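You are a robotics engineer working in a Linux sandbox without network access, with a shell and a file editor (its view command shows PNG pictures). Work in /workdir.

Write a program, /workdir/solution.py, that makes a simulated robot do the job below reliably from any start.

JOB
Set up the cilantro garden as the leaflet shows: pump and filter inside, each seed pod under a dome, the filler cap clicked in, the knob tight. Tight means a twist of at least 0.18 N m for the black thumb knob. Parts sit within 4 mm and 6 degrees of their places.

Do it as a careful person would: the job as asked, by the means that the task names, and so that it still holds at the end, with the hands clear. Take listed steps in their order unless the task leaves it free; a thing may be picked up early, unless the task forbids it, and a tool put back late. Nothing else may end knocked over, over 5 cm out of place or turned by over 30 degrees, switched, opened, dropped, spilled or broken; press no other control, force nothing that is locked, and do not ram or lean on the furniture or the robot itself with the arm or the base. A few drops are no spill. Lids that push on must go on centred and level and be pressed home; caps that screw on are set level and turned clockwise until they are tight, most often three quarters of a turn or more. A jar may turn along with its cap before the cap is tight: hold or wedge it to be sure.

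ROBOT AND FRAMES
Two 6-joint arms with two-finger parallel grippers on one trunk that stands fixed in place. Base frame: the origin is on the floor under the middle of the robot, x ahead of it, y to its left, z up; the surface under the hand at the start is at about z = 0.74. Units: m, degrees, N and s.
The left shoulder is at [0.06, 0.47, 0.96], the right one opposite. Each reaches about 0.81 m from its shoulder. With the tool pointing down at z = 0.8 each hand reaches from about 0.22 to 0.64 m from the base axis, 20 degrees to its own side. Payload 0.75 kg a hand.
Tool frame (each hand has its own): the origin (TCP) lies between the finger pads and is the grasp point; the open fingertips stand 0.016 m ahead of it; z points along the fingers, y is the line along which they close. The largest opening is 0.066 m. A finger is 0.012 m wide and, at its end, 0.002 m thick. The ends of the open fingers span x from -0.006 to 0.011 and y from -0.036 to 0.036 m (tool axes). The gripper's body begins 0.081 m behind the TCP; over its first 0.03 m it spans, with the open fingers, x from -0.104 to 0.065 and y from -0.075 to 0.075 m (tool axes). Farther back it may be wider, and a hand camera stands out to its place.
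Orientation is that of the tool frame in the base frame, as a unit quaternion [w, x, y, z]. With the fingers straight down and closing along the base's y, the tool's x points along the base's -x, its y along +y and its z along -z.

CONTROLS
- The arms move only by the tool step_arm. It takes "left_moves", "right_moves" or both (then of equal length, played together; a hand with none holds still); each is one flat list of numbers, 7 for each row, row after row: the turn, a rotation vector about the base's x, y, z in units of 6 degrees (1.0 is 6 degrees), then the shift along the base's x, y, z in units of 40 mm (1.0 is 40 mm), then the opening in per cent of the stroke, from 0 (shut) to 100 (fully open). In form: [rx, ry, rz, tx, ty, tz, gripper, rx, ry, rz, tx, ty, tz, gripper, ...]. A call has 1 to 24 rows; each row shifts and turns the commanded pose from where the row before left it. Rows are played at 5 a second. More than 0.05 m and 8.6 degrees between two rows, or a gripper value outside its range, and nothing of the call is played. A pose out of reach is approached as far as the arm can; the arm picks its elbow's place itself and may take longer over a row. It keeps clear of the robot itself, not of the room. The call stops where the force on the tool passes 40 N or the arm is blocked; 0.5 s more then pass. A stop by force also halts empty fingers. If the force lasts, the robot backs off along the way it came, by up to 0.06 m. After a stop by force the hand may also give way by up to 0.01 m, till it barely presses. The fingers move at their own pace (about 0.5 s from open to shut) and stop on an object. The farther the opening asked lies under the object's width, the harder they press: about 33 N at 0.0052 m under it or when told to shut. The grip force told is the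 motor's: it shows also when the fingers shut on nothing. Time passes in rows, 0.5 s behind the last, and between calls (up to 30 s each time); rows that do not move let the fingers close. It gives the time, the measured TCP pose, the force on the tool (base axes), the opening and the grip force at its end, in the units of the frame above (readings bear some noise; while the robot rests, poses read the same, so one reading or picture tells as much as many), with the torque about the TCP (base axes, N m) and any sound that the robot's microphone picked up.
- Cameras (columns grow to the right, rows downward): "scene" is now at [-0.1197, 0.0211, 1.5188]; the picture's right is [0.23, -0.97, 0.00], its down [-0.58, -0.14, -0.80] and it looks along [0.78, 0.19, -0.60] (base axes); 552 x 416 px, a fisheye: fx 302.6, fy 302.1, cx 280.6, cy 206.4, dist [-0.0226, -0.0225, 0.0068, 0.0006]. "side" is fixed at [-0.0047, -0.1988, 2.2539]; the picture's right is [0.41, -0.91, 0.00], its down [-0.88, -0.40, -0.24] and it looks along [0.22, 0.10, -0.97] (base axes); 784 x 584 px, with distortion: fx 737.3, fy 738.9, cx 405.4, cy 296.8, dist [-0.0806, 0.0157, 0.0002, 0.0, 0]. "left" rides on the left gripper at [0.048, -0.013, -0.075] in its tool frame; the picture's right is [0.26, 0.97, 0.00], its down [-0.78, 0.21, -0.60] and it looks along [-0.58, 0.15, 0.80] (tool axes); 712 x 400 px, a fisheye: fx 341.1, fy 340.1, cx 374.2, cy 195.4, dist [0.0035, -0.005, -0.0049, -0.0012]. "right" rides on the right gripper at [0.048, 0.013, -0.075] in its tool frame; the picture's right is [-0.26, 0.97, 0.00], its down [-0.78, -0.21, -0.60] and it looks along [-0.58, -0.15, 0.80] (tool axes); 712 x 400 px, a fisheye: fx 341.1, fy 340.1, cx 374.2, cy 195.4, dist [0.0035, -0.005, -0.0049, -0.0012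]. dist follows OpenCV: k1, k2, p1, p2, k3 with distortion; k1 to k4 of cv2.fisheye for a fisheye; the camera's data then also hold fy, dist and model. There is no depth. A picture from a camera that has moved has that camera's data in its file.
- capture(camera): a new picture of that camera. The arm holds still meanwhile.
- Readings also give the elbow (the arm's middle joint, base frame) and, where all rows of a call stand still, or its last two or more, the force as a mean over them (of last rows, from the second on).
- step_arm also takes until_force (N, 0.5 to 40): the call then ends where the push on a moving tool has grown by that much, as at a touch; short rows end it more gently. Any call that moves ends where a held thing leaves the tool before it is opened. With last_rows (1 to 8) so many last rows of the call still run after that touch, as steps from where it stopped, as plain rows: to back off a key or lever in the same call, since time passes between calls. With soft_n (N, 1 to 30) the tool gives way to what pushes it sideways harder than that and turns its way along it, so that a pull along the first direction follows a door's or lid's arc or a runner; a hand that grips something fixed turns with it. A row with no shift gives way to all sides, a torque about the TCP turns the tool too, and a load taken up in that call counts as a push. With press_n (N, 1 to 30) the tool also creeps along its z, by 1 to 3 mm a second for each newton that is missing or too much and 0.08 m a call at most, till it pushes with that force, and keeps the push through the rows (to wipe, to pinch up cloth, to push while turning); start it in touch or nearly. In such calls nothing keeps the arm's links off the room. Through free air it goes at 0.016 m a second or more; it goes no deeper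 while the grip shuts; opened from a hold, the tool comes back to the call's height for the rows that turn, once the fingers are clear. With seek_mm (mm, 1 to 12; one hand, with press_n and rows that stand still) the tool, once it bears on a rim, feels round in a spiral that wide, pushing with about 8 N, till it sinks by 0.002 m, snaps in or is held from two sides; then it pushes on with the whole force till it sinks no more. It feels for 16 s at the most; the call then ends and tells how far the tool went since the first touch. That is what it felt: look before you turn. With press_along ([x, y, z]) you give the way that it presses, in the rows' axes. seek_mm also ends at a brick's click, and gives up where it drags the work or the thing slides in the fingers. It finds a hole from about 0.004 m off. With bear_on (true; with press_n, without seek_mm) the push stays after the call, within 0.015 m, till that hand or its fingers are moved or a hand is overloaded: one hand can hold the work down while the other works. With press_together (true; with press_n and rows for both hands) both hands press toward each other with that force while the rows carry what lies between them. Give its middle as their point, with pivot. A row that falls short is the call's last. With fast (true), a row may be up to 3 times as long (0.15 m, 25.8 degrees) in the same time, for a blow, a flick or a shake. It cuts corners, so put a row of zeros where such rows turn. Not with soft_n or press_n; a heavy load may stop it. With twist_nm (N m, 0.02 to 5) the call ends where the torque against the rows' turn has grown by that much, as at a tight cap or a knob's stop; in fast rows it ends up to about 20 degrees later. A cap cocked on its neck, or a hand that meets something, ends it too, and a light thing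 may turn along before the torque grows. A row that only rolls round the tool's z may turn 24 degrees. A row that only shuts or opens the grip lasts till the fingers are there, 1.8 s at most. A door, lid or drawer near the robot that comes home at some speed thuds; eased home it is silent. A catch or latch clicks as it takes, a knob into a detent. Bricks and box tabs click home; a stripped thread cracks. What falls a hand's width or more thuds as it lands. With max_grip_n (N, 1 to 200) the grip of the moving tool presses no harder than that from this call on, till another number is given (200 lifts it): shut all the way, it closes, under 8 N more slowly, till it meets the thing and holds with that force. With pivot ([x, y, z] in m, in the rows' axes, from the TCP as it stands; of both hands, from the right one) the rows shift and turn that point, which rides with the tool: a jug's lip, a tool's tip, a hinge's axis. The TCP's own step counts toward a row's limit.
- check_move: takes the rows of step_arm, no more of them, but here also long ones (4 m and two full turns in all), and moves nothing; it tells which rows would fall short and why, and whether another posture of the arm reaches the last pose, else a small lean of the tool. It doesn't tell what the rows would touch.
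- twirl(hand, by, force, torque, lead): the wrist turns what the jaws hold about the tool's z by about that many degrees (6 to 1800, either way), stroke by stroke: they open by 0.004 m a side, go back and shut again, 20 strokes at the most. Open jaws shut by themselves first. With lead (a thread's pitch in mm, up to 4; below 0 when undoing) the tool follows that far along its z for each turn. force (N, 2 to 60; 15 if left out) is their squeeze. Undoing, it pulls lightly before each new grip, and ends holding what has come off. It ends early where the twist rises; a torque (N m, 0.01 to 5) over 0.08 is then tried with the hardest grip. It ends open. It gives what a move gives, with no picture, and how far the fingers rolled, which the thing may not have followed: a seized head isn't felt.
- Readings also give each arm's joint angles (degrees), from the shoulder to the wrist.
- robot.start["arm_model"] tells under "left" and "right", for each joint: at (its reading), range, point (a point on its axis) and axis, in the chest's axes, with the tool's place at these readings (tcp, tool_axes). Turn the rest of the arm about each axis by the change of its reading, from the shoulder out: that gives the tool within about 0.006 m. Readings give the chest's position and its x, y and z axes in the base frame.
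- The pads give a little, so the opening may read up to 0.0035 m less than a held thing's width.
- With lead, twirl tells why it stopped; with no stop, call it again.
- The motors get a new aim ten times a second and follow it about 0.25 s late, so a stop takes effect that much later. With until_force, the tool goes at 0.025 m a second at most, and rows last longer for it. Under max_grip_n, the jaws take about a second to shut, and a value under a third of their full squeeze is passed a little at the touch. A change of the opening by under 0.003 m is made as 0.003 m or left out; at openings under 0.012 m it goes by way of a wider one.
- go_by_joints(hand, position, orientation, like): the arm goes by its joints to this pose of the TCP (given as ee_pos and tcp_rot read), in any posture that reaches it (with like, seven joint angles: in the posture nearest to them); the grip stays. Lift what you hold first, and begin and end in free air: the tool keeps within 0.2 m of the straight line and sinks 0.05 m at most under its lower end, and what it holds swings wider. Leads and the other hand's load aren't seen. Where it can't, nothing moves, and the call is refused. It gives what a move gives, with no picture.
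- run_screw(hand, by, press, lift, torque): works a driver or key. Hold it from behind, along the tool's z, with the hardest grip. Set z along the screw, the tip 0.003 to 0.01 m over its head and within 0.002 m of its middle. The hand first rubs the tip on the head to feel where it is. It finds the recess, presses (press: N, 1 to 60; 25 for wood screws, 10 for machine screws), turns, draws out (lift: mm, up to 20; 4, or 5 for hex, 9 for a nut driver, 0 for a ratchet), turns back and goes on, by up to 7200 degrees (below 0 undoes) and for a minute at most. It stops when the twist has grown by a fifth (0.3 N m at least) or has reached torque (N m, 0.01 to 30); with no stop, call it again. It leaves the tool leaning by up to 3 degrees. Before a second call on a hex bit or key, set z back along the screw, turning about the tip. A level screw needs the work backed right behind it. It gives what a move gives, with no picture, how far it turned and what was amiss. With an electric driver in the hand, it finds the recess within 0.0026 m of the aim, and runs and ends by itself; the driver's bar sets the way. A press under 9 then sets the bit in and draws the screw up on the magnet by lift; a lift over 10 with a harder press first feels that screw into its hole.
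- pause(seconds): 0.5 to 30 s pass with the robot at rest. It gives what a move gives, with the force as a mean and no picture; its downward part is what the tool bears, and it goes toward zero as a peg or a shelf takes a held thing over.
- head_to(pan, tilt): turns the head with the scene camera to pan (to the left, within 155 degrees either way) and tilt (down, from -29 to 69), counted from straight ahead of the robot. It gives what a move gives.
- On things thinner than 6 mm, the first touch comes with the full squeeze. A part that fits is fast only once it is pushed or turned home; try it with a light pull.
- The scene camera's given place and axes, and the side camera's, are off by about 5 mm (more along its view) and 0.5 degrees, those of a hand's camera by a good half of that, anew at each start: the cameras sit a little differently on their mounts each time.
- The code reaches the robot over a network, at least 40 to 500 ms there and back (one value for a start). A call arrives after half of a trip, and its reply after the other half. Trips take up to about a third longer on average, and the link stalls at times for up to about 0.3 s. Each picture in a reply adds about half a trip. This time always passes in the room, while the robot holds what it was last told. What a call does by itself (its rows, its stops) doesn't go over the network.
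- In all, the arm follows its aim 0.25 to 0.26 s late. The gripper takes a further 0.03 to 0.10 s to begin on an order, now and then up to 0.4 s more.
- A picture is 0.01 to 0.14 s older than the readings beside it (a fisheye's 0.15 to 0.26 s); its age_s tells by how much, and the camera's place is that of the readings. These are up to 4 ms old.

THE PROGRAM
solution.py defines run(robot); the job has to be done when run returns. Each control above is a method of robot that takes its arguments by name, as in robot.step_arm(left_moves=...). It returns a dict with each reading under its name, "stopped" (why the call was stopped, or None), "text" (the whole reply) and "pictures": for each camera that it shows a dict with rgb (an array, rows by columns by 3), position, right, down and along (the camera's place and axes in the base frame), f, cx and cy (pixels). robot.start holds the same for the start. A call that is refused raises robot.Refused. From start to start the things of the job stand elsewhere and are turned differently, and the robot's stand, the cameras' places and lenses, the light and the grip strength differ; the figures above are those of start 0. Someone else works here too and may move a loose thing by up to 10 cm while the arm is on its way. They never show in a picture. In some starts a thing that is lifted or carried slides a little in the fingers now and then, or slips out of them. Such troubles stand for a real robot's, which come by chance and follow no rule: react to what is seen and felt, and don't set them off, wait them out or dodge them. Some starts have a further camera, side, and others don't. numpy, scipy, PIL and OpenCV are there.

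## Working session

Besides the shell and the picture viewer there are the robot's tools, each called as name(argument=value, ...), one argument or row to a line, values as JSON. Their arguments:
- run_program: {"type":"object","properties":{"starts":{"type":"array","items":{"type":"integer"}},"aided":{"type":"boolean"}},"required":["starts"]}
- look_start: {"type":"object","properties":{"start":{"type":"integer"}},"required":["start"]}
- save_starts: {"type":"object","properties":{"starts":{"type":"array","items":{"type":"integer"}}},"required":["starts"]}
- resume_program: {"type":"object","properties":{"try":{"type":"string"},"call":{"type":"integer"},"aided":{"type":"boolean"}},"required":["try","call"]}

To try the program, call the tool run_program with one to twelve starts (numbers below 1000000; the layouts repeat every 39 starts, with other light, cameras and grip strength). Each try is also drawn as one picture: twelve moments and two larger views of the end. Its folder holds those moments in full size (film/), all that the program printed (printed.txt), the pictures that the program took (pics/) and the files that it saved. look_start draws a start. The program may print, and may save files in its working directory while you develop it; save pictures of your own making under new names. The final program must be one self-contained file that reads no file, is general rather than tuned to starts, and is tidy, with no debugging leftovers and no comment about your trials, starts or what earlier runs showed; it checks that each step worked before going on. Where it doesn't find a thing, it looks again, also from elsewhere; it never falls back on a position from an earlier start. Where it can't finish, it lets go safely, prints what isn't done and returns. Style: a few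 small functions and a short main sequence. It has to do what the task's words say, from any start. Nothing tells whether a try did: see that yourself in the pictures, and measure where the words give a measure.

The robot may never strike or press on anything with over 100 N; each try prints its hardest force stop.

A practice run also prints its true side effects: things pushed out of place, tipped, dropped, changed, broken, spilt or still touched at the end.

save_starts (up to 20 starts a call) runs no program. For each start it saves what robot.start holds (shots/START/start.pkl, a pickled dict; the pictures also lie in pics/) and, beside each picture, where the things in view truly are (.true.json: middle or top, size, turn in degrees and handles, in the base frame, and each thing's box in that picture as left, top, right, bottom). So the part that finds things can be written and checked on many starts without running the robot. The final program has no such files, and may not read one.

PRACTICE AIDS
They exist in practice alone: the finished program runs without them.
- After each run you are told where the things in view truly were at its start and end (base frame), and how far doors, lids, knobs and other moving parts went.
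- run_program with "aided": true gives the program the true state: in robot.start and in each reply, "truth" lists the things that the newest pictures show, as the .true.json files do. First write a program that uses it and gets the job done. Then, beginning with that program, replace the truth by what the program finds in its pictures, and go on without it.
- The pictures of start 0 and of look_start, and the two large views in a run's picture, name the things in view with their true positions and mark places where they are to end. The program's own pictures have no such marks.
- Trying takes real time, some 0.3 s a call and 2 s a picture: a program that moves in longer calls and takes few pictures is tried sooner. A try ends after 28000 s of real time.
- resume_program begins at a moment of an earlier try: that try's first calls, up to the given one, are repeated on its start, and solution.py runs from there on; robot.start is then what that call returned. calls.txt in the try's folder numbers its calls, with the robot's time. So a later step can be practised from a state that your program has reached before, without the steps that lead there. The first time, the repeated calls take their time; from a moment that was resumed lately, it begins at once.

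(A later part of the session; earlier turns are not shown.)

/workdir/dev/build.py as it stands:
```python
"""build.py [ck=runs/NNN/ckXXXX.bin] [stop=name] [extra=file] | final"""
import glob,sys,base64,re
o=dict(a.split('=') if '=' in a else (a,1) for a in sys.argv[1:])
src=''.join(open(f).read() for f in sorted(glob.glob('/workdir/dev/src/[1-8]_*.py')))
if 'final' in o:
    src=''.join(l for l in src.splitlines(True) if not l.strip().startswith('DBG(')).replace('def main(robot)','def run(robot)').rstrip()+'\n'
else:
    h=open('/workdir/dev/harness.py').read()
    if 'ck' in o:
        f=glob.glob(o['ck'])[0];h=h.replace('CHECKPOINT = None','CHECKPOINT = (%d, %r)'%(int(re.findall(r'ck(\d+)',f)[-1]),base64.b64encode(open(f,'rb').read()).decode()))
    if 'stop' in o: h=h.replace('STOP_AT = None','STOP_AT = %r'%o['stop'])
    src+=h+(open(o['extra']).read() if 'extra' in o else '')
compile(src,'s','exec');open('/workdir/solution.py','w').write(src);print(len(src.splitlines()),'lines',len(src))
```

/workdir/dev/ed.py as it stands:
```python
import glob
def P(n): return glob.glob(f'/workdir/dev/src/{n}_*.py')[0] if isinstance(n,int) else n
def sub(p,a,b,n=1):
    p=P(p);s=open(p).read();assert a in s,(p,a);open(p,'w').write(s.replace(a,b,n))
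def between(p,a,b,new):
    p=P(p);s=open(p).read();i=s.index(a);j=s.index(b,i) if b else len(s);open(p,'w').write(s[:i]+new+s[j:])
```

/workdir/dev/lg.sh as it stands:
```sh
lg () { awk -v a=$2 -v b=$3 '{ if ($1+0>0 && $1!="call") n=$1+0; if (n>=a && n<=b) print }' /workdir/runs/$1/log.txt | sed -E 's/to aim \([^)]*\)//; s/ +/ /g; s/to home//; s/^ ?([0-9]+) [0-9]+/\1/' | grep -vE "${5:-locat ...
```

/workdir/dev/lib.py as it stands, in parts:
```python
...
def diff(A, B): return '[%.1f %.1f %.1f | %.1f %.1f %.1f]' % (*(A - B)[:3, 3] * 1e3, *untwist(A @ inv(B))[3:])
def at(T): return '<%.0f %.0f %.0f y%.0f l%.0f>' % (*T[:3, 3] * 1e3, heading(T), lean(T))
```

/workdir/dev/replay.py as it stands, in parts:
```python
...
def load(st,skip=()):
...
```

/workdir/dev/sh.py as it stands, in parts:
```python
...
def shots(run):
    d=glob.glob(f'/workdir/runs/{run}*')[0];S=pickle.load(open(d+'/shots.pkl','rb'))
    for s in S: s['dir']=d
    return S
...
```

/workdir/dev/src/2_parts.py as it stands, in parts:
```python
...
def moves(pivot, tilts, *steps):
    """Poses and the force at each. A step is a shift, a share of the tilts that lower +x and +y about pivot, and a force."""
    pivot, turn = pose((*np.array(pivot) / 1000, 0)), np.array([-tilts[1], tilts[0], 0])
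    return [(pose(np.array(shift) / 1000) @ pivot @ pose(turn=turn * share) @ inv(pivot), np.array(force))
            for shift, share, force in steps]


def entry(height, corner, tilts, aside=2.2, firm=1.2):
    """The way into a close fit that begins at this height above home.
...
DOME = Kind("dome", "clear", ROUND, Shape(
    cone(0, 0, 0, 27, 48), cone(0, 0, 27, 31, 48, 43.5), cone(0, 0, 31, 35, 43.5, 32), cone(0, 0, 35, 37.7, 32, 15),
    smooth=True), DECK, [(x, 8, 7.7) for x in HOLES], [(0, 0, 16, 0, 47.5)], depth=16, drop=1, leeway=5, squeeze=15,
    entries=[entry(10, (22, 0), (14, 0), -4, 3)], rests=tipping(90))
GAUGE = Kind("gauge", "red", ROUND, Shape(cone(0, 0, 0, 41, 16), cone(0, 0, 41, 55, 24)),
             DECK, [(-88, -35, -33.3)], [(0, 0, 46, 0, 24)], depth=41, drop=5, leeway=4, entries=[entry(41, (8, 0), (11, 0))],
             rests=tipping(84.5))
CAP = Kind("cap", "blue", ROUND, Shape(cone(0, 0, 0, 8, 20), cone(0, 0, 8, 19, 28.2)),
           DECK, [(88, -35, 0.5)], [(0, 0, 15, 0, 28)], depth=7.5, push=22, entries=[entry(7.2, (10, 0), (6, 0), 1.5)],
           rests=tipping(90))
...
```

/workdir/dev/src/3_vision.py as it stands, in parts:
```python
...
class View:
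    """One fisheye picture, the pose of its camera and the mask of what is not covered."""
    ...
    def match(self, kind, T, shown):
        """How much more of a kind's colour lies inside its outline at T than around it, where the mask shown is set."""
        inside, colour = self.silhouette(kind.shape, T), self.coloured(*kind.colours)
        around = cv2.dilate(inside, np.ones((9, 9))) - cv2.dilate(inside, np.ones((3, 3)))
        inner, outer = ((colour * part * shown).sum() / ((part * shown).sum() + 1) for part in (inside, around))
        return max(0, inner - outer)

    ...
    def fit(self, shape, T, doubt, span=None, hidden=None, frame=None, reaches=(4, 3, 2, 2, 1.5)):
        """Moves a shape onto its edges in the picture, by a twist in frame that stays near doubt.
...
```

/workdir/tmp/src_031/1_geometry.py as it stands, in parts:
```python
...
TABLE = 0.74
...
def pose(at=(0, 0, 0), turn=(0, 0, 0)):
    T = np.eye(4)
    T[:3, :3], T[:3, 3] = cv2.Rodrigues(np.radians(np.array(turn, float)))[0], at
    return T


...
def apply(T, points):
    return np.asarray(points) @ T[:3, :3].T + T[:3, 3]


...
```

resume_program(
  try="031_start87",
  call=585,
  aided=true,
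)

```text
start 87: the program ran to its end; ended at 1198 s after 164 calls; force stops 0; side effects: herb hood is still touched; picture: runs/034_start87/film.png
truly, at the start (base frame, m): garden tank middle [0.427, 0.03, 0.78], turned -90.0 degrees; water pump middle [0.633, 0.193, 0.762], turned -51.0 degrees; blue filter middle [0.228, 0.486, 0.759], turned 164.0 degrees; green deck middle [0.249, 0.027, 0.755], turned -95.0 degrees; net basket middle [0.454, -0.238, 0.762], turned -133.0 degrees; cilantro seed pod middle [0.388, -0.378, 0.764], turned -36.0 degrees; clear dome middle [0.569, -0.04, 0.759], turned -158.0 degrees; net basket middle [0.545, -0.423, 0.762], turned -66.0 degrees; cilantro seed pod middle [0.472, -0.161, 0.764], turned -2.0 degrees; clear dome middle [0.265, -0.349, 0.759], turned 147.0 degrees; net basket middle [0.49, -0.345, 0.762], turned -137.0 degrees; cilantro seed pod middle [0.55, -0.131, 0.764], turned 22.0 degrees; clear dome middle [0.373, -0.231, 0.759], turned -66.0 degrees; net basket middle [0.39, -0.505, 0.762], turned 77.0 degrees; cilantro seed pod middle [0.412, -0.154, 0.764], turned -168.0 degrees; clear dome middle [0.291, -0.223, 0.759], turned -68.0 degrees
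truly, at the end (base frame, m): garden tank middle [0.315, 0.035, 0.78], turned -88.0 degrees; green deck middle [0.314, 0.036, 0.821], turned -88.0 degrees; net basket middle [0.323, -0.024, 0.802], turned -103.0 degrees; cilantro seed pod middle [0.325, -0.081, 0.808], turned 10.0 degrees; clear dome middle [0.569, -0.04, 0.759], turned -158.0 degrees; net basket middle [0.319, 0.152, 0.802], turned 42.0 degrees; cilantro seed pod middle [0.32, 0.152, 0.808], turned 0.0 degrees; clear dome middle [0.265, -0.349, 0.759], turned 147.0 degrees; net basket middle [0.325, -0.081, 0.802], turned -93.0 degrees; cilantro seed pod middle [0.32, 0.095, 0.808], turned 54.0 degrees; clear dome middle [0.336, -0.265, 0.759], turned -69.0 degrees; net basket middle [0.32, 0.095, 0.802], turned -42.0 degrees; cilantro seed pod middle [0.324, -0.024, 0.808], turned -151.0 degrees; clear dome middle [0.291, -0.223, 0.759], turned -68.0 degrees; level stick middle [0.276, 0.123, 0.802], turned 119.0 degrees; lamp post middle [0.358, 0.037, 0.87], turned 92.0 degrees
```

```bash
cd /workdir/dev; . lg.sh; grep -a -E "RESULT|Troub|Error|plan|locate|hold|END|File" ../runs/034_start87/log.txt | cut -c1-200
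```

```text
 585     0 plan    lamp <478 372 740 y-95 l0> cost 2.6 ('left', '<476 372 760 y175 l180>', 0.044)
 589   936 locate  lamp share 0.95 [-1.0 -0.5 1.1 | 0.2 0.2 0.2]
 597   949 hold    lamp share 0.94 [0.3 0.3 -0.6 | 0.4 0.9 0.2]
 600   952 hold    lamp share 0.94 [-0.0 0.0 -0.0 | 0.1 0.0 0.0]
 600   952 locate  post share 0.72 [-0.4 0.6 -0.8 | 0.1 0.0 0.1]
 620   987 hold    lamp share 0.94 [0.0 -0.0 -0.1 | 0.1 -0.1 0.0]
 623   991 hold    lamp share 0.94 [-0.0 -0.0 0.0 | 0.0 0.0 -0.0]
 623   991 locate  post share 0.76 [-0.6 0.1 -0.8 | 0.0 0.1 0.1]
RESULT A 1(-0.4 -1.0 0.3) 1(-1.7 -1.5 0.1) 0(0.1 -1.7 30.0) 1(1.3 -0.2 0.6) 0(-1.1 0.4 16.1)
 645  1028 hold    lamp share 0.94 [0.0 0.0 -0.1 | 0.1 -0.2 0.0]
 648  1032 hold    lamp share 0.95 [-0.0 0.0 0.0 | 0.0 -0.0 0.0]
 648  1032 locate  post share 0.77 [-0.1 0.4 -0.9 | 0.0 0.0 -0.2]
 668  1066 hold    lamp share 0.95 [0.0 0.0 -0.1 | 0.1 -0.1 0.0]
 671  1070 hold    lamp share 0.94 [-0.0 -0.0 0.0 | 0.0 -0.0 0.0]
 671  1070 locate  post share 0.78 [0.2 -0.1 -0.7 | -0.0 -0.0 -0.0]
RESULT B 1(-0.4 -0.5 0.4) 1(-1.0 -1.9 0.2) 1(-1.9 -2.2 0.3) 1(0.2 -1.6 0.4) 0(-1.6 -0.9 16.0)
 699  1118 hold    lamp share 0.96 [0.0 0.0 -0.1 | 0.1 -0.1 0.0]
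 702  1122 hold    lamp share 0.96 [-0.0 -0.0 0.0 | -0.0 -0.0 -0.0]
 702  1122 locate  post share 0.76 [-0.4 0.5 -0.6 | 0.0 0.0 0.0]
 722  1154 hold    lamp share 0.96 [0.0 0.0 -0.1 | 0.0 -0.2 0.0]
 725  1158 hold    lamp share 0.95 [-0.0 0.0 0.0 | 0.0 -0.0 -0.0]
 725  1158 locate  post share 0.77 [-0.3 0.7 -0.7 | 0.1 0.1 -0.1]
RESULT C 1(-1.2 -0.6 -0.0) 1(1.2 -0.8 0.1) 1(-1.4 -2.9 0.2) 0(1.6 3.1 16.5) 0(-2.7 1.4 15.9)
END call 749 clock 1198 real time 533 cpu 9
```

```bash
cd /workdir/dev; . lg.sh; lg 034_start87 600 700 120 "hold|locate|peek|route"
```

```text
605 over lamp  (-0.0 0.4 38.3 | -0.0 0.1 -0.0) gap 43.5 F [ 0.6 0.5 -3.3] 
606 in lamp  (-1.1 -1.6 22.9 | -0.2 -0.1 -0.1) gap 43.5 F [ 1.4 -1.3 -2.6] 
607 in lamp  (-1.3 -2.5 2.9 | -0.3 0.3 -0.1) gap 43.5 F [-1.8 2. -1.4] 
608 in lamp  (-0.4 -1.0 0.3 | 0.3 -0.3 -0.1) gap 43.5 F [ 0.83 -0.37 13.02] 
613 over lamp  (0.1 -0.3 34.5 | 0.2 0.1 -0.1) gap 43.5 F [ 4.8 -5.7 -0.5] 
614 in lamp  (0.3 -1.5 22.9 | -0.3 -0.1 -0.0) gap 43.5 F [ 4.4 -6.5 -0.8] 
615 in lamp  (-1.9 -3.2 3.7 | -0.5 0.7 0.2) gap 43.5 F [-1.1 1.8 -1.1] 
616 in lamp  (-1.7 -3.0 0.1 | -0.0 0.1 0.1) gap 43.5 F [-0.77 1.07 10.06] 
626 over lamp  (-0.0 -0.8 34.1 | 0.1 -0.2 0.0) gap 43.5 F [ 4.9 -5.2 -1. ] 
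627 in lamp  (0.1 -0.2 30.0 | 0.5 -0.5 0.1) gap 43.5 F [ 1.4 -1.9 10.8] 
632 over lamp  (-0.7 0.4 34.6 | 0.3 -0.1 0.2) gap 43.5 F [ 4.3 -5.9 -0.1] 
633 in lamp  (-0.4 -2.0 18.5 | -0.3 0.0 0.1) gap 43.5 F [-0.1 -1.7 -0.7] 
634 in lamp  (-1.0 -2.8 2.7 | -0.5 0.4 -0.2) gap 43.5 F [ 0.7 0.2 -0.5] 
635 in lamp  (-1.2 -0.2 0.6 | -0.1 -0.2 -0.1) gap 43.5 F [-0.24 0.76 11.03] 
639 over lamp  (0.4 -0.6 35.6 | 0.0 0.2 -0.1) gap 43.5 F [ 0.6 -1. -0.6] 
640 in lamp  (0.3 0.3 21.7 | -0.1 -0.2 -0.3) gap 43.5 F [ 3.6 -5.2 -1.7] 
641 in lamp  (1.4 0.4 16.1 | 0.2 -1.2 0.2) gap 43.5 F [0.6 0.4 9.7] 
RESULT A 1(-0.4 -1.0 0.3) 1(-1.7 -1.5 0.1) 0(0.1 -1.7 30.0) 1(1.3 -0.2 0.6) 0(-1.1 0.4 16.1)
653 over lamp  (-1.2 1.0 34.9 | -0.1 0.4 -0.0) gap 43.5 F [-3.5 4.5 -3.3] 
654 in lamp  (-0.4 1.0 22.9 | -0.1 0.1 0.0) gap 43.5 F [ 3.6 -5.4 -1. ] 
655 in lamp  (-0.6 -2.1 4.9 | -0.3 0.4 0.1) gap 43.5 F [-1.8 3.9 -1. ] 
656 in lamp  (-0.4 -0.5 0.4 | 0.3 0.1 0.1) gap 43.5 F [ 0.82 -0.82 12.39] 
661 over lamp  (0.1 0.4 34.5 | 0.0 0.1 -0.0) gap 43.5 F [ 3.9 -4.9 -1.8] 
662 in lamp  (-1.4 -1.5 22.2 | 0.0 0.0 -0.1) gap 43.5 F [ 3.7 -4.6 -1.3] 
663 in lamp  (-1.2 -3.8 3.9 | -0.2 0.5 -0.2) gap 43.5 F [-0.9 1.8 -1.8] 
664 in lamp  (-1.0 -3.4 0.2 | 0.3 -0.1 -0.3) gap 43.5 F [-0.2 0.62 11.04] 
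673 over lamp  (-0.2 0.6 35.6 | -0.1 -0.0 0.1) gap 43.5 F [ 4.4 -5.6 -0.7] 
674 in lamp  (-0.8 -0.1 22.8 | -0.1 -0.0 -0.3) gap 43.5 F [ 4.3 -5.4 -0.4] 
675 in lamp  (-2.2 -1.7 5.3 | -0.3 0.2 -0.4) gap 43.5 F [ 0.9 -0.5 0.3] 
676 in lamp  (-1.9 -0.7 0.3 | -0.1 -0.1 -0.3) gap 43.5 F [ 0.12 -0.47 10.83] 
683 over lamp  (-1.4 -0.4 33.9 | -0.2 0.3 0.1) gap 43.5 F [-2.9 5.9 -2.9] 
684 in lamp  (0.1 0.5 22.2 | 0.0 0.1 0.1) gap 43.5 F [ 4.1 -6.8 -0.8] 
685 in lamp  (-0.9 -1.6 5.0 | -0.2 0.6 -0.2) gap 43.5 F [-0.6 1.3 -1.2] 
686 in lamp  (-2.3 -1.6 0.4 | 0.1 0.4 -0.2) gap 43.5 F [-0.44 1.91 11.33] 
693 over lamp  (2.2 1.6 36.4 | 0.3 -0.6 0.1) gap 43.5 F [ 3.4 -3.2 -2.2] 
694 in lamp  (-1.9 -0.6 21.8 | 0.0 -0.0 -0.1) gap 43.5 F [ 1.9 -4.5 -1.5] 
695 in lamp  (0.9 -0.9 16.0 | 0.4 -0.8 -0.3) gap 43.5 F [ 0.9 -0.7 10.9] 
RESULT B 1(-0.4 -0.5 0.4) 1(-1.0 -1.9 0.2) 1(-1.9 -2.2 0.3) 1(0.2 -1.6 0.4) 0(-1.6 -0.9 16.0)
```

```bash
cd /workdir/dev; . ~/.env; python - <<'E'
from ed import *
between(2, "OVER_TENON =", "OVER_STUD =", '''OVER_TENON = moves((0, 0), (14, 11), ((3, 0, 22), 1, (0.7, 1.2, 0)), ((3.2, 0, 14.5), 1, (0.7, 1.5, 0)), ((0, 0, 14), 1, (-2, 1.3, 0)),
                   ((0, 0, 11), 0.5, (-2, 0, -1)), ((0, 0, 10), 0, (-1.3, 0, -1.5)), ((0, 0, 9), 0, (0, 0, -2)))
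''')
E
cd ../runs; for k in cap gauge; do for d in 031_start*; do echo -n "${d#031_start}: "; grep -a -E "^ *[0-9]+ +[0-9]+ in +$k" $d/log.txt | sed -E 's/.*to home \(([^|]*)\|.*F \[(.*)\].*/(\1)/' | tr '\n' ' '; echo; done; done
```

```text
39: (-1.3 -0.1 3.1 ) (-2.0 -0.5 0.2 ) 
40: 
41: (0.4 1.6 7.0 ) (-0.6 0.9 1.5 ) (-0.4 1.0 0.1 ) 
42: (0.4 0.1 2.4 ) (0.3 -0.0 -0.0 ) 
43: (-1.1 -0.1 2.6 ) (-1.1 0.6 -0.7 ) 
44: (-2.1 3.6 7.6 ) (-0.9 -0.2 2.7 ) (-1.0 -1.0 -1.4 ) 
45: (0.1 -0.5 2.3 ) (-0.1 -0.4 0.2 ) 
46: (3.1 1.9 6.1 ) (1.7 3.2 4.3 ) (2.2 2.3 1.1 ) 
49: (0.8 -0.2 2.9 ) (0.6 0.1 0.8 ) 
50: 
86: (-1.8 -0.1 3.0 ) (-1.7 -0.4 0.1 ) 
87: (-1.8 0.2 2.9 ) (-1.5 -0.1 -0.7 ) 
39: (0.6 0.0 33.4 ) (-0.2 1.2 5.0 ) 
40: 
41: (3.1 3.2 40.7 ) (-0.3 1.0 30.0 ) (-0.6 0.6 1.8 ) 
42: (-1.0 -0.1 31.2 ) (-2.2 -0.9 3.1 ) 
43: (-0.3 0.1 32.4 ) (0.3 0.6 4.0 ) 
44: (0.5 -0.1 35.4 ) (0.3 0.0 4.9 ) 
45: (6.5 -1.6 39.0 ) (7.1 -1.6 41.1 ) (7.0 -2.4 41.4 ) (-0.1 -0.7 30.4 ) (-0.6 -0.7 5.8 ) 
46: (0.0 1.2 31.2 ) (0.4 1.2 3.0 ) 
49: (0.2 -0.6 34.2 ) (0.5 0.6 3.2 ) 
50: 
86: (1.3 0.6 34.1 ) (1.2 1.2 4.1 ) 
87: (-0.1 1.8 33.2 ) (-0.1 1.9 4.0 ) 
```

```bash
cd /workdir/dev; . ~/.env; python - <<'E'
from ed import *
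sub(2, "entries=[entry(41, (8, 0), (11, 0))]", "entries=[entry(41, (8, 0), (16, 0), 3, 2.2)]")
sub(2, "entries=[entry(7.2, (10, 0), (6, 0), 1.5)]", "entries=[entry(7.2, (10, 0), (10, 0), 2.5, 2.2)]")
E
python build.py ck=../runs/031_start87/ck0585.bin
```

```text
1846 lines 488999
```

resume_program(
  try="031_start87",
  call=585,
  aided=true,
)

```text
start 87: the program ran to its end; ended at 1191 s after 141 calls; force stops 0; side effects: none; picture: runs/035_start87/film.png
truly, at the start (base frame, m): garden tank middle [0.427, 0.03, 0.78], turned -90.0 degrees; water pump middle [0.633, 0.193, 0.762], turned -51.0 degrees; blue filter middle [0.228, 0.486, 0.759], turned 164.0 degrees; green deck middle [0.249, 0.027, 0.755], turned -95.0 degrees; net basket middle [0.454, -0.238, 0.762], turned -133.0 degrees; cilantro seed pod middle [0.388, -0.378, 0.764], turned -36.0 degrees; clear dome middle [0.569, -0.04, 0.759], turned -158.0 degrees; net basket middle [0.545, -0.423, 0.762], turned -66.0 degrees; cilantro seed pod middle [0.472, -0.161, 0.764], turned -2.0 degrees; clear dome middle [0.265, -0.349, 0.759], turned 147.0 degrees; net basket middle [0.49, -0.345, 0.762], turned -137.0 degrees; cilantro seed pod middle [0.55, -0.131, 0.764], turned 22.0 degrees; clear dome middle [0.373, -0.231, 0.759], turned -66.0 degrees; net basket middle [0.39, -0.505, 0.762], turned 77.0 degrees; cilantro seed pod middle [0.412, -0.154, 0.764], turned -168.0 degrees; clear dome middle [0.291, -0.223, 0.759], turned -68.0 degrees
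truly, at the end (base frame, m): garden tank middle [0.318, 0.037, 0.78], turned -87.0 degrees; green deck middle [0.317, 0.038, 0.821], turned -87.0 degrees; net basket middle [0.328, -0.022, 0.802], turned -101.0 degrees; cilantro seed pod middle [0.331, -0.079, 0.808], turned 12.0 degrees; clear dome middle [0.569, -0.04, 0.759], turned -158.0 degrees; net basket middle [0.319, 0.154, 0.802], turned 43.0 degrees; cilantro seed pod middle [0.32, 0.154, 0.808], turned 2.0 degrees; clear dome middle [0.265, -0.349, 0.759], turned 147.0 degrees; net basket middle [0.331, -0.078, 0.802], turned -91.0 degrees; cilantro seed pod middle [0.322, 0.097, 0.808], turned 55.0 degrees; clear dome middle [0.336, -0.265, 0.759], turned -69.0 degrees; net basket middle [0.322, 0.097, 0.802], turned -40.0 degrees; cilantro seed pod middle [0.328, -0.022, 0.808], turned -150.0 degrees; clear dome middle [0.291, -0.223, 0.759], turned -68.0 degrees; level stick middle [0.277, 0.124, 0.802], turned 120.0 degrees; lamp post middle [0.36, 0.039, 0.87], turned 93.0 degrees
```

```bash
cd /workdir/dev; . lg.sh; lg 035_start87 585 900 130 "route|TRUTH"
```

```text
585 step ===== lamp cpu 0
585 plan lamp <478 372 740 y-95 l0> cost 2.6 ('left', '<476 372 760 y175 l180>', 0.044)
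589 locate lamp share 0.94 [-1.2 -0.4 1.1 | 0.3 0.2 0.3]
592 grip lamp left gap 43.5 grip 30.2 [0.8 1.3 1.0 | -0.2 0.1 0.0]
596 hold lamp share 0.95 [0.1 0.3 -0.5 | 0.2 1.0 0.2]
596 peek [ 0. -0.065 -0.03 ] -0.99
599 hold lamp share 0.95 [-0.1 0.0 0.1 | 0.0 -0.0 -0.0]
599 locate post share 0.77 [-0.3 -0.4 -0.7 | -0.3 0.0 0.0]
602 over lamp  (-0.9 -0.1 34.3 | -0.1 0.3 0.2) gap 43.5 F [ 1.2 -0.3 -3.4] 
603 in lamp  (1.2 -0.7 24.2 | 0.3 -0.4 0.1) gap 43.5 F [ 3.1 -6. -1.1] 
604 in lamp  (0.1 -2.6 4.6 | -0.1 -0.1 -0.4) gap 43.5 F [ 0. 0.5 -0.8] 
605 in lamp  (-0.8 -2.4 0.2 | -0.1 -0.2 -0.3) gap 43.5 F [-0.74 1.25 10.06] 
611 locate lamp share 0.94 [-2.6 0.3 0.1 | -0.0 -3.2 0.1]
611 locate post share 0.58 [-0.2 -1.1 0.4 | -0.4 -1.2 -0.4]
611 seat lamp (-0.2 0.8 -0.3 | 2.0 0.3 0.5) 1.6
611 step ===== knob cpu 3
611 plan knob <303 346 740 y-2 l0> cost 2.7 ('left', '<303 345 760 y118 l180>', 0.03)
614 locate knob share 0.79 [0.3 0.1 -0.5 | -0.0 -0.0 0.0]
618 grip knob left gap 27.3 grip 31.4 [-1.1 0.8 -0.2 | 0.0 0.1 0.0]
622 hold knob share 0.63 [0.2 -0.1 0.2 | -0.9 -0.0 0.0]
622 peek [-0.035 -0.04 0. ] -1.06
625 hold knob share 0.70 [0.2 -0.2 -0.5 | -0.1 -0.0 0.0]
625 locate post share 0.79 [2.4 -2.3 0.5 | -0.9 -2.0 -0.3]
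630 over knob  (0.1 -0.9 19.0 | -0.2 -0.1 0.0) gap 27.3 F [-1.4 -0.2 0.4] 
631 in knob  (0.2 2.3 4.3 | -0.1 -0.6 0.2) gap 27.3 F [ 2.46 -4.81 5.59] 
633 turn 117 <360 42 971 y-25 l179> gap 27.1 tz 0.10 [ 1.7 -2.7 -4.2]
641 turn 411 <360 43 972 y-25 l179> gap 28.8 tz 0.07 [ 1.3 -2.4 0.4]
650 turn 705 <361 44 968 y-25 l179> gap 26.9 tz 0.06 [-1.3 1. -0.4]
658 turn 999 <362 43 969 y-25 l178> gap 29.0 tz 0.05 [ 2.8 -3.1 6.3]
665 turn 1292 <361 42 969 y-25 l178> gap 27.3 tz 0.08 [-0.1 -1.1 3.2]
672 turn 1585 <361 43 969 y-25 l179> gap 29.0 tz 0.09 [-0.8 -0.1 0.5]
684 turn 1879 <362 43 968 y-25 l179> gap 27.3 tz 0.08 [0. 0.3 0.3]
693 turn 2173 <362 42 966 y-25 l178> gap 28.8 tz 0.26 [ 0.9 -1.8 2. ]
 call 699 step_arm ['stopped in row 3 (left hand): the torque grew by the amount asked; the commanded pose is now the measured one
699 turn 2178 <362 45 966 y-96 l179> gap 27.1 tz -0.26 [-0.3 2.3 -0.1]
702 step ===== tighten cpu 5
707 locate knob share 0.79 [0.2 3.4 -0.9 | -0.0 -0.0 -0.0]
712 grip knob left gap 28.3 grip 31.4 [-0.5 -0.4 0.2 | -0.3 -0.0 -0.1]
714 fine -57 <364 42 965 y-178 l179> gap 28.1 tz 0.15 [ 0.1 0.5 -0.5]
715 fine -54 <364 42 965 y179 l179> gap 27.9 tz 0.06 [0.2 0.9 0. ]
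716 fine -52 <363 43 965 y176 l180> gap 27.3 tz 0.01 [-2.7 3.9 0.9]
717 fine -49 <364 42 965 y174 l179> gap 27.1 tz 0.17 [-0.7 2. 0.2]
718 fine -46 <364 42 965 y171 l179> gap 27.1 tz 0.28 [-0.6 4.3 -0.3]
719 fine -43 <364 42 965 y168 l179> gap 27.1 tz 0.36 [-1.2 3.1 -0.7]
END call 726 clock 1190 real time 528 cpu 6
```

```bash
cd /workdir/dev; . lg.sh; grep -a -n "dome" ../runs/031_start86/log.txt | grep -a -E "Trouble|grip|found" | cut -c1-150 | head -20; grep -a -n "step" ../runs/031_start86/log.txt | cut -c1-60 | tail -14
```

```text
154: 355   652 grip    dome right gap 45.2 grip 12.7 [2.8 -0.4 -0.2 | -0.2 -0.1 -0.4]
166: 375   685 grip    dome right gap 45.7 grip 12.8 [-1.5 0.2 -0.7 | 0.1 0.1 0.1]
179: 395   720 grip    dome right gap 45.5 grip 12.8 [-0.2 -0.4 -0.9 | 0.0 -0.0 0.5]
192: 419   760 grip    dome right gap 45.4 grip 14.8 [1.3 0.1 1.2 | -0.1 0.1 -0.4]
194:Trouble: the dome slipped out of the fingers
196: 432   788 found   dome <562 -163 740 y-0 l0> 0.32
201: 439   800 grip    dome right gap 44.5 grip 15.0 [2.9 0.3 0.4 | 0.1 -0.3 -0.0]
193:   call 421 step_arm ['stopped in row 5 (right hand): th
198: 432   788 step    ===== dome cpu 91
215: 461   836 step    ===== gauge cpu 93
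227: 487   878 step    ===== cap cpu 95
235:   call 504 step_arm ['heard: snap'] {'heard': 'snap'}
240: 510   922 step    ===== post cpu 98
252: 535   977 step    ===== lamp cpu 101
286:   call 609 step_arm ['left hand out of reach, approache
288:   call 610 step_arm ['left hand out of reach, approache
291:   call 611 step_arm ['stopped in row 7 (left hand): the
297: 625  1140 step    ===== lamp cpu 120
314: 655  1192 step    ===== knob cpu 124
334:   call 734 step_arm ['stopped in row 20 (left hand): th
336:   call 742 step_arm ['stopped in row 9 (left hand): the
```

```bash
cd /workdir/dev; . lg.sh; . ~/.env; lg 031_start86 410 461 150 route; ls ../runs/031_start86/v04[1-6]* | tr '\n' ' '; python sh.py 031_start86 415 436 445 458 s=1 k=2 2>&1 | tail -3
```

```text
410 locate dome share 0.73 [-2.9 -1.1 -2.0 | 0.9 1.9 0.0]
410 locate deck share 0.77 [-0.1 -0.1 -0.1 | -0.2 -0.1 -0.1]
410 seat dome (0.8 -2.8 -2.1 | -1.9 1.2 0.1) 3.2
410 step ===== dome cpu 83
410 plan dome <632 -139 740 y-0 l0> cost 4.4 ('right', '<629 -141 767 y-150 l150>', 0.0475)
413 locate dome share 0.66 [2.0 0.3 1.1 | 0.0 -0.1 -0.0]
419 grip dome right gap 45.4 grip 14.8 [1.3 0.1 1.2 | -0.1 0.1 -0.4]
 call 421 step_arm ['stopped in row 5 (right hand): the held thing left the tool; the commanded pose is now the measured one'] {}
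Trouble: the dome slipped out of the fingers
423 locate tank share 0.71 [-0.8 -0.1 -0.1 | -0.0 -0.0 0.8]
432 found dome <562 -163 740 y-0 l0> 0.32
432 map 22 things
432 step ===== dome cpu 91
432 plan dome <562 -163 740 y-1 l0> cost 2.2 ('right', '<561 -163 767 y-151 l160>', 0.0475)
435 locate dome share 0.54 [0.1 -0.0 -0.3 | -0.0 0.0 0.0]
439 grip dome right gap 44.5 grip 15.0 [2.9 0.3 0.4 | 0.1 -0.3 -0.0]
443 hold dome share 0.44 [-0.6 -2.1 6.6 | -0.2 0.1 0.1]
443 locate deck share 0.89 [0.5 -0.1 -0.2 | -0.1 0.0 -0.0]
447 over dome  (3.1 -1.5 20.0 | 9.2 1.9 -0.4) gap 43.4 F [ 1.4 -1. 13.5] 
448 in dome  (-1.2 0.1 6.3 | -0.4 0.2 0.4) gap 40.3 F [-1.9 -7.1 18.1] 
449 in dome  (-0.7 0.4 6.2 | -0.3 -0.1 0.2) gap 40.3 F [-0.41 -6.16 19.63] 
452 hold dome share 0.30 [0.9 0.5 8.4 | -5.6 2.5 0.4]
452 locate deck share 0.88 [0.1 0.1 -0.1 | -0.1 -0.0 -0.0]
454 over dome  (-1.3 1.6 17.0 | -6.5 -6.3 -0.1) gap 40.3 F [ 1.9 6.7 -1.3] 
455 in dome  (0.2 -2.7 5.2 | -0.4 -0.2 -0.1) gap 40.3 F [-2.7 -5.7 4.8] 
456 in dome  (1.8 -1.5 4.6 | 0.1 -0.7 -0.2) gap 40.3 F [0.3 0.78 8.57] 
461 locate dome share 0.26 [1.8 -1.8 0.4 | 1.0 0.6 -0.0]
461 locate deck share 0.77 [0.6 0.2 -0.4 | -0.1 -0.0 -0.1]
461 seat dome (2.1 0.9 0.9 | -0.5 1.2 0.1) 2.9
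461 step ===== gauge cpu 93
461 plan gauge <263 223 740 y-0 l0> cost 2.1 ('left', '<266 223 797 y180 l180>', 0.024)
../runs/031_start86/v0410.jpg ../runs/031_start86/v0413.jpg ../runs/031_start86/v0423.jpg ../runs/031_start86/v0426.jpg ../runs/031_start86/v0429.jpg ../runs/031_start86/v0432.jpg ../runs/031_start86/v0435.jpg ../runs/031_start86/v0443.jpg ../runs/031_start86/v0452.jpg ../runs/031_start86/v0461.jpg ../runs/031_start86/v0465.jpg     S=[s for s in cache[run] if s['file']=='v%04d.jpg'%int(n)];v=view_of(S[-1]);sc=float(o.get('s',1.5))
                                                                         ~^^^^
IndexError: list index out of range
```

```bash
cd /workdir/dev; . ~/.env; python sh.py 031_start86 413 435 443 452 461 465 s=1 k=2 raw=1 2>&1 | tail -3
```

```text
(no output)
```

View /workdir/tmp/m.png

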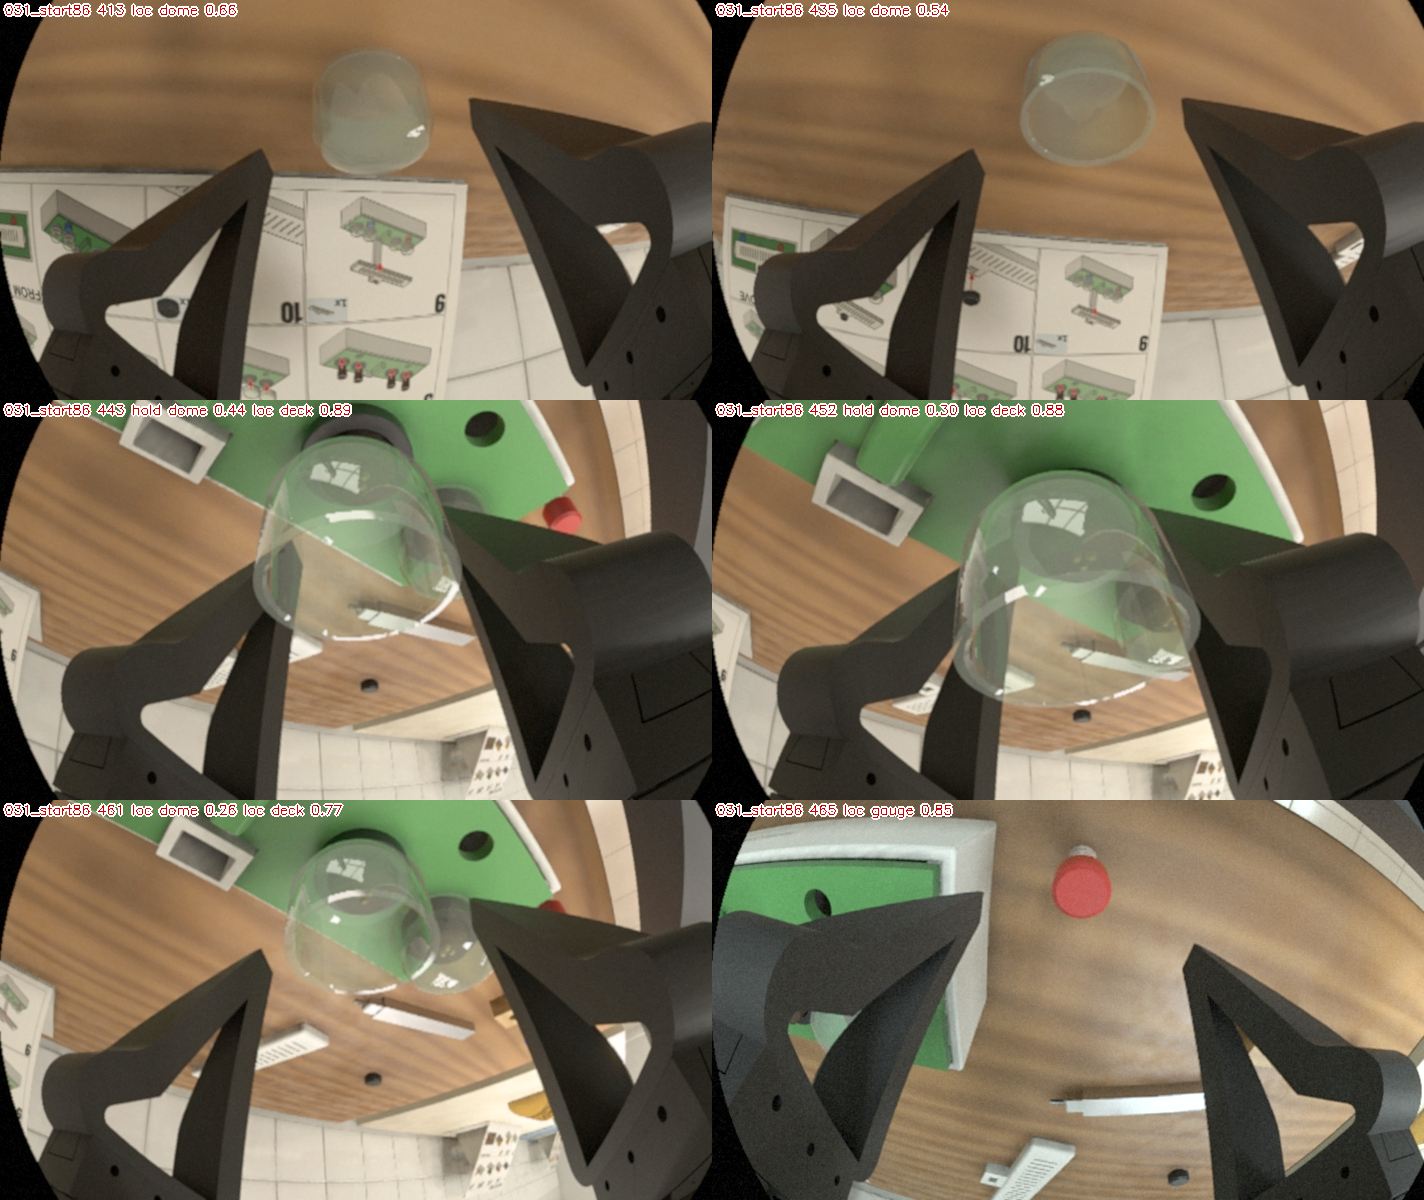

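```bash
cd /workdir/runs; grep -a -H -E "slipped|missed|not where it was" */log.txt | cut -c1-90 | awk -F: '{print $1, $3}' | sed 's/log.txt//' | uniq | tail -50; cat ../dev/lib.py | head -60
```

```text
014_start47/ 
014_start47/  the filter is not where it was
016_start0/  the pump is not where it was
016_start0/  the tank is not where it was
016_start10/  the tank is not where it was
016_start2/  the tank is not where it was
016_start4/  the tank is not where it was
016_start5/  the tank is not where it was
016_start7/  the tank is not where it was
016_start9/  the tank is not where it was
019_start9/  the dome is not where it was
019_start9/  the tank is not where it was
019_start9/  the post slipped out of the fingers
019_start9/  the fingers missed the post
019_start9/ 
019_start9/  the fingers missed the post
021_start9/  the post slipped out of the fingers
023_start9/  the post slipped out of the fingers
029_start9/  the knob is not where it was
029_start9/ 
029_start9/  the knob is not where it was
031_start39/  the basket is not where it was
031_start42/  the pod slipped out of the fingers
031_start43/  the filter is not where it was
031_start46/  the fingers missed the pod
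031_start46/  the pod is not where it was
031_start46/  the lamp is not where it was
031_start49/  the basket is not where it was
031_start86/  the deck is not where it was
031_start86/  the dome slipped out of the fingers
031_start87/  the lamp is not where it was
033_start87/  the top of the post is not where it was
import glob,pickle,sys,time
def DBG(*a): pass
exec(''.join(open(f).read() for f in sorted(glob.glob('/workdir/dev/src/[1-8]_*.py'))))
from plot import grid as sheet, panel
np.set_printoptions(precision=4, suppress=True, linewidth=170)
def bright(im,g=.75,top=230): return np.clip(255*(im/top)**g,0,255).astype(np.uint8)
def draw(view,items,scale=2,crop=None,hidden=None):
    im=cv2.resize(bright(view.rgb),None,fx=scale,fy=scale,interpolation=cv2.INTER_CUBIC);pts=[]
    for k,(shape,T) in enumerate(items):
        P,D=view.edges(shape,T,hidden);uv=(view.project(P)+.5)*scale-.5;pts.append(uv)
        for u in uv: cv2.circle(im,tuple(np.round(u*16).astype(int)),12,[(255,0,255),(0,255,255),(255,255,0),(0,255,0)][k%4],-1,cv2.LINE_AA,4)
    if crop:
        c=np.vstack(pts);c=(c.min(0)+c.max(0))/2 if len(c) else np.array([356,200])*scale
        im=cv2.getRectSubPix(im,crop,tuple(float(v) for v in np.round(c)))
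    return im
def label(im,t): cv2.putText(im,str(t),(4,14),0,.45,(255,255,255),3);cv2.putText(im,str(t),(4,14),0,.45,(200,0,0),1);return im
def show(ims,n): sheet(ims,n,'/workdir/tmp/m.png')
NAMES={'garden tank':'tank','green deck':'deck','water pump':'pump','blue filter':'filter','net basket':'basket','cilantro seed pod':'pod','clear dome':'dome'}
def truths(l): return [(NAMES[t['name']],pose([*t['centre'][:2],t['foot_top_z'][0]],[0,0,t['yaw']])) for t in l['truth']]
class Fake:
    def __init__(s,start): s.start=start
BY={k.name:k for ks in KINDS for k in ks}
def surveyed(st):
    Vs,Ts,wood=pickle.load(open(f'/workdir/tmp/sv_{st}.pkl','rb'));V=[]
    for lens,T,free in Vs: v=View(lens);v.pose=T;v.free=free;V.append(v)
    return V,[Thing(BY[n],T) for n,T in Ts],wood
class FakeRobot:
    start=pickle.load(open('/workdir/shots/0/start.pkl','rb'))
def offline(st):
    V,T,maps=surveyed(st);w=World(FakeRobot);w.things=T;w.wood,w.room,w.table=maps;w.bare=w.wood>0;return w,V

def spied(run):
    import ast
    L=open(glob.glob(f'/workdir/runs/{run}*/spy.txt')[0]).read().split('\n');out={}
    for a,b in zip(L[::2],L[1::2]):
        d={'head':a,'text':b}
        for part in b.strip().split(' | '):
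            k,_,v=part.partition(': ')
            try: d[k]=ast.literal_eval(v)
            except Exception: pass
        out[int(a.split()[0])]=d
    return out
def q_of(r,side):
    w,*ax=r[side+'_tcp_rot'];return backward(side,pose(r[side+'_ee_pos'],unit(np.array(ax))*2*np.degrees(np.arctan2(norm(ax),w))))
def jac(side,q):
    T=forward(side,q);out=[]
    for d in np.eye(6)*1e-3:
        U=forward(side,q+d);out.append(np.r_[(U-T)[:3,3],np.radians(untwist(U@inv(T))[3:])]/np.radians(1e-3))
    return np.array(out).T
def ck(run,n):
    import zlib,io
    d={'robot':FakeRobot}
    for k in [k for ks in KINDS+[(PLATE,)] for k in ks]:
        d['k'+k.name],d['s'+k.name]=k,k.shape
        for i,h in enumerate(k.homes): d['h%d'%i+k.name]=h
    for nm,c in globals().items():
        if isinstance(c,type): d['c'+nm]=c
    u=pickle.Unpickler(io.BytesIO(zlib.decompress(open(glob.glob(f'/workdir/runs/{run}*/ck{n:04d}.bin')[0],'rb').read())));u.persistent_load=d.get;return u.load()

def mm(T): return '(%.1f %.1f %.1f | %.1f %.1f %.1f)' % (*(untwist(T) * ([1e3] * 3 + [1] * 3)),)
```

```bash
cd /workdir/dev; . ~/.env; cat sh.py; sed -n 60,100p lib.py; cat > t7.py <<'E'
from lib import *
S=pickle.load(open('../runs/031_start86/shots.pkl','rb'))
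def view_of(s,run):
    im=cv2.imread(f'../runs/{run}/'+s['file'])[...,::-1].copy();v=View({**s['lens'],'rgb':im});v.pose=s['pose'];v.free=np.unpackbits(s['free'])[:v.free.size].reshape(v.free.shape);v.unknown=v.free;return v
for n in (413,426,429,432,435):
    s=[s for s in S if s['file']=='v%04d.jpg'%n][-1];v=view_of(s,'031_start86')
    c=(0.632,-0.139) if n==413 else (0.562,-0.163)
    for rest in DOME.rests:
        T=pose((*c,TABLE))@rest
        U,share,_=v.fit(DOME.shape,T,[0.004,0.004,0.001,0.4,0.4,2],[0.008,0.008,0,0,0,0],None,pose(apply(T,DOME.shape.middle)))
        print(n,at(T),'%.2f match %.2f'%(share,v.match(DOME,U,v.free)),diff(U,T))
E
python t7.py; python sh.py 031_start86 426 429 432 s=0.8 k=2 raw=1
```

```text
"""sh.py run n1 n2 ... [s=scale] [c=WxH] [k=cols] : overlays"""
from lib import *
def shots(run):
    d=glob.glob(f'/workdir/runs/{run}*')[0];S=pickle.load(open(d+'/shots.pkl','rb'))
    for s in S: s['dir']=d
    return S
def view_of(s):
    v=View(dict(s['lens'],rgb=cv2.imread(s['dir']+'/'+s['file'])[...,::-1].copy()));v.pose=s['pose'];v.free=np.unpackbits(s['free'])[:v.free.size].reshape(v.free.shape);return v
if __name__=='__main__':
    o=dict(a.split('=') for a in sys.argv[1:] if '=' in a);a=[x for x in sys.argv[1:] if '=' not in x];ims=[];cache={}
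    run=a[0]
    for n in a[1:]:
        if ':' in n: run,n=n.split(':')
        if run not in cache: cache[run]=shots(run)
        S=[s for s in cache[run] if s['file']=='v%04d.jpg'%int(n)];v=view_of(S[-1]);sc=float(o.get('s',1.5))
        if len(S)>1: v.free=np.max([view_of(s).free for s in S],0)
        items=[(BY[k].shape,T) for s in S for k,T in s['items']]
        if 'all' in o: items+=[(BY[k].shape,T) for k,T in S[-1]['things']]
        im=draw(v,[] if 'raw' in o else items,sc)
        if 'c' in o:
            c=tuple(map(int,o['c'].split('x')));ctr=v.project(apply(items[0][1],items[0][0].middle))*sc if items else np.array([356,200])*sc
            im=cv2.getRectSubPix(im,c,tuple(float(round(x)) for x in ctr))
        ims.append(label(im,run+' '+n+' '+' '.join(s['tag'] for s in S[1:])))
    show(ims,int(o.get('k',2)))
def mm(T): return '(%.1f %.1f %.1f | %.1f %.1f %.1f)' % (*(untwist(T) * ([1e3] * 3 + [1] * 3)),)
def diff(A, B): return '[%.1f %.1f %.1f | %.1f %.1f %.1f]' % (*(A - B)[:3, 3] * 1e3, *untwist(A @ inv(B))[3:])
def at(T): return '<%.0f %.0f %.0f y%.0f l%.0f>' % (*T[:3, 3] * 1e3, heading(T), lean(T))
413 <632 -139 740 y0 l0> 0.61 match 0.76 [1.9 0.0 1.2 | 0.0 -0.1 0.0]
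413 <632 -139 764 y0 l90> 0.26 match 0.56 [-6.4 7.4 0.1 | -0.0 -0.0 0.0]
413 <632 -139 778 y0 l180> 0.42 match 0.74 [-4.6 -2.2 -0.4 | 0.0 -0.0 0.0]
426 <562 -163 740 y0 l0> 0.70 match 0.51 [1.1 0.2 0.2 | -0.0 -0.0 -0.0]
426 <562 -163 764 y0 l90> 0.61 match 0.46 [-6.3 12.0 -0.1 | -0.0 -0.0 0.5]
426 <562 -163 778 y0 l180> 0.71 match 0.48 [-5.8 -2.2 -0.2 | 0.0 -0.0 0.0]
429 <562 -163 740 y0 l0> 0.00 match 0.00 [0.0 0.0 0.0 | 0.0 0.0 0.0]
429 <562 -163 764 y0 l90> 0.00 match 0.00 [0.0 0.0 0.0 | 0.0 0.0 0.0]
429 <562 -163 778 y0 l180> 0.00 match 0.00 [0.0 0.0 0.0 | 0.0 0.0 0.0]
432 <562 -163 740 y0 l0> 0.61 match 0.11 [-1.7 4.7 0.3 | -0.0 -0.0 -0.0]
432 <562 -163 764 y0 l90> 0.13 match 0.17 [-2.2 1.8 0.0 | -0.0 -0.0 0.2]
432 <562 -163 778 y0 l180> 0.73 match 0.10 [-6.1 -0.1 -0.0 | 0.0 0.0 0.0]
435 <562 -163 740 y0 l0> 0.53 match 0.23 [0.2 -0.0 -0.0 | -0.0 0.0 0.0]
435 <562 -163 764 y0 l90> 0.25 match 0.47 [-6.8 9.3 -0.2 | -0.0 -0.0 0.2]
435 <562 -163 778 y0 l180> 0.63 match 0.56 [-7.0 -3.2 1.0 | 0.0 -0.0 -0.0]
```

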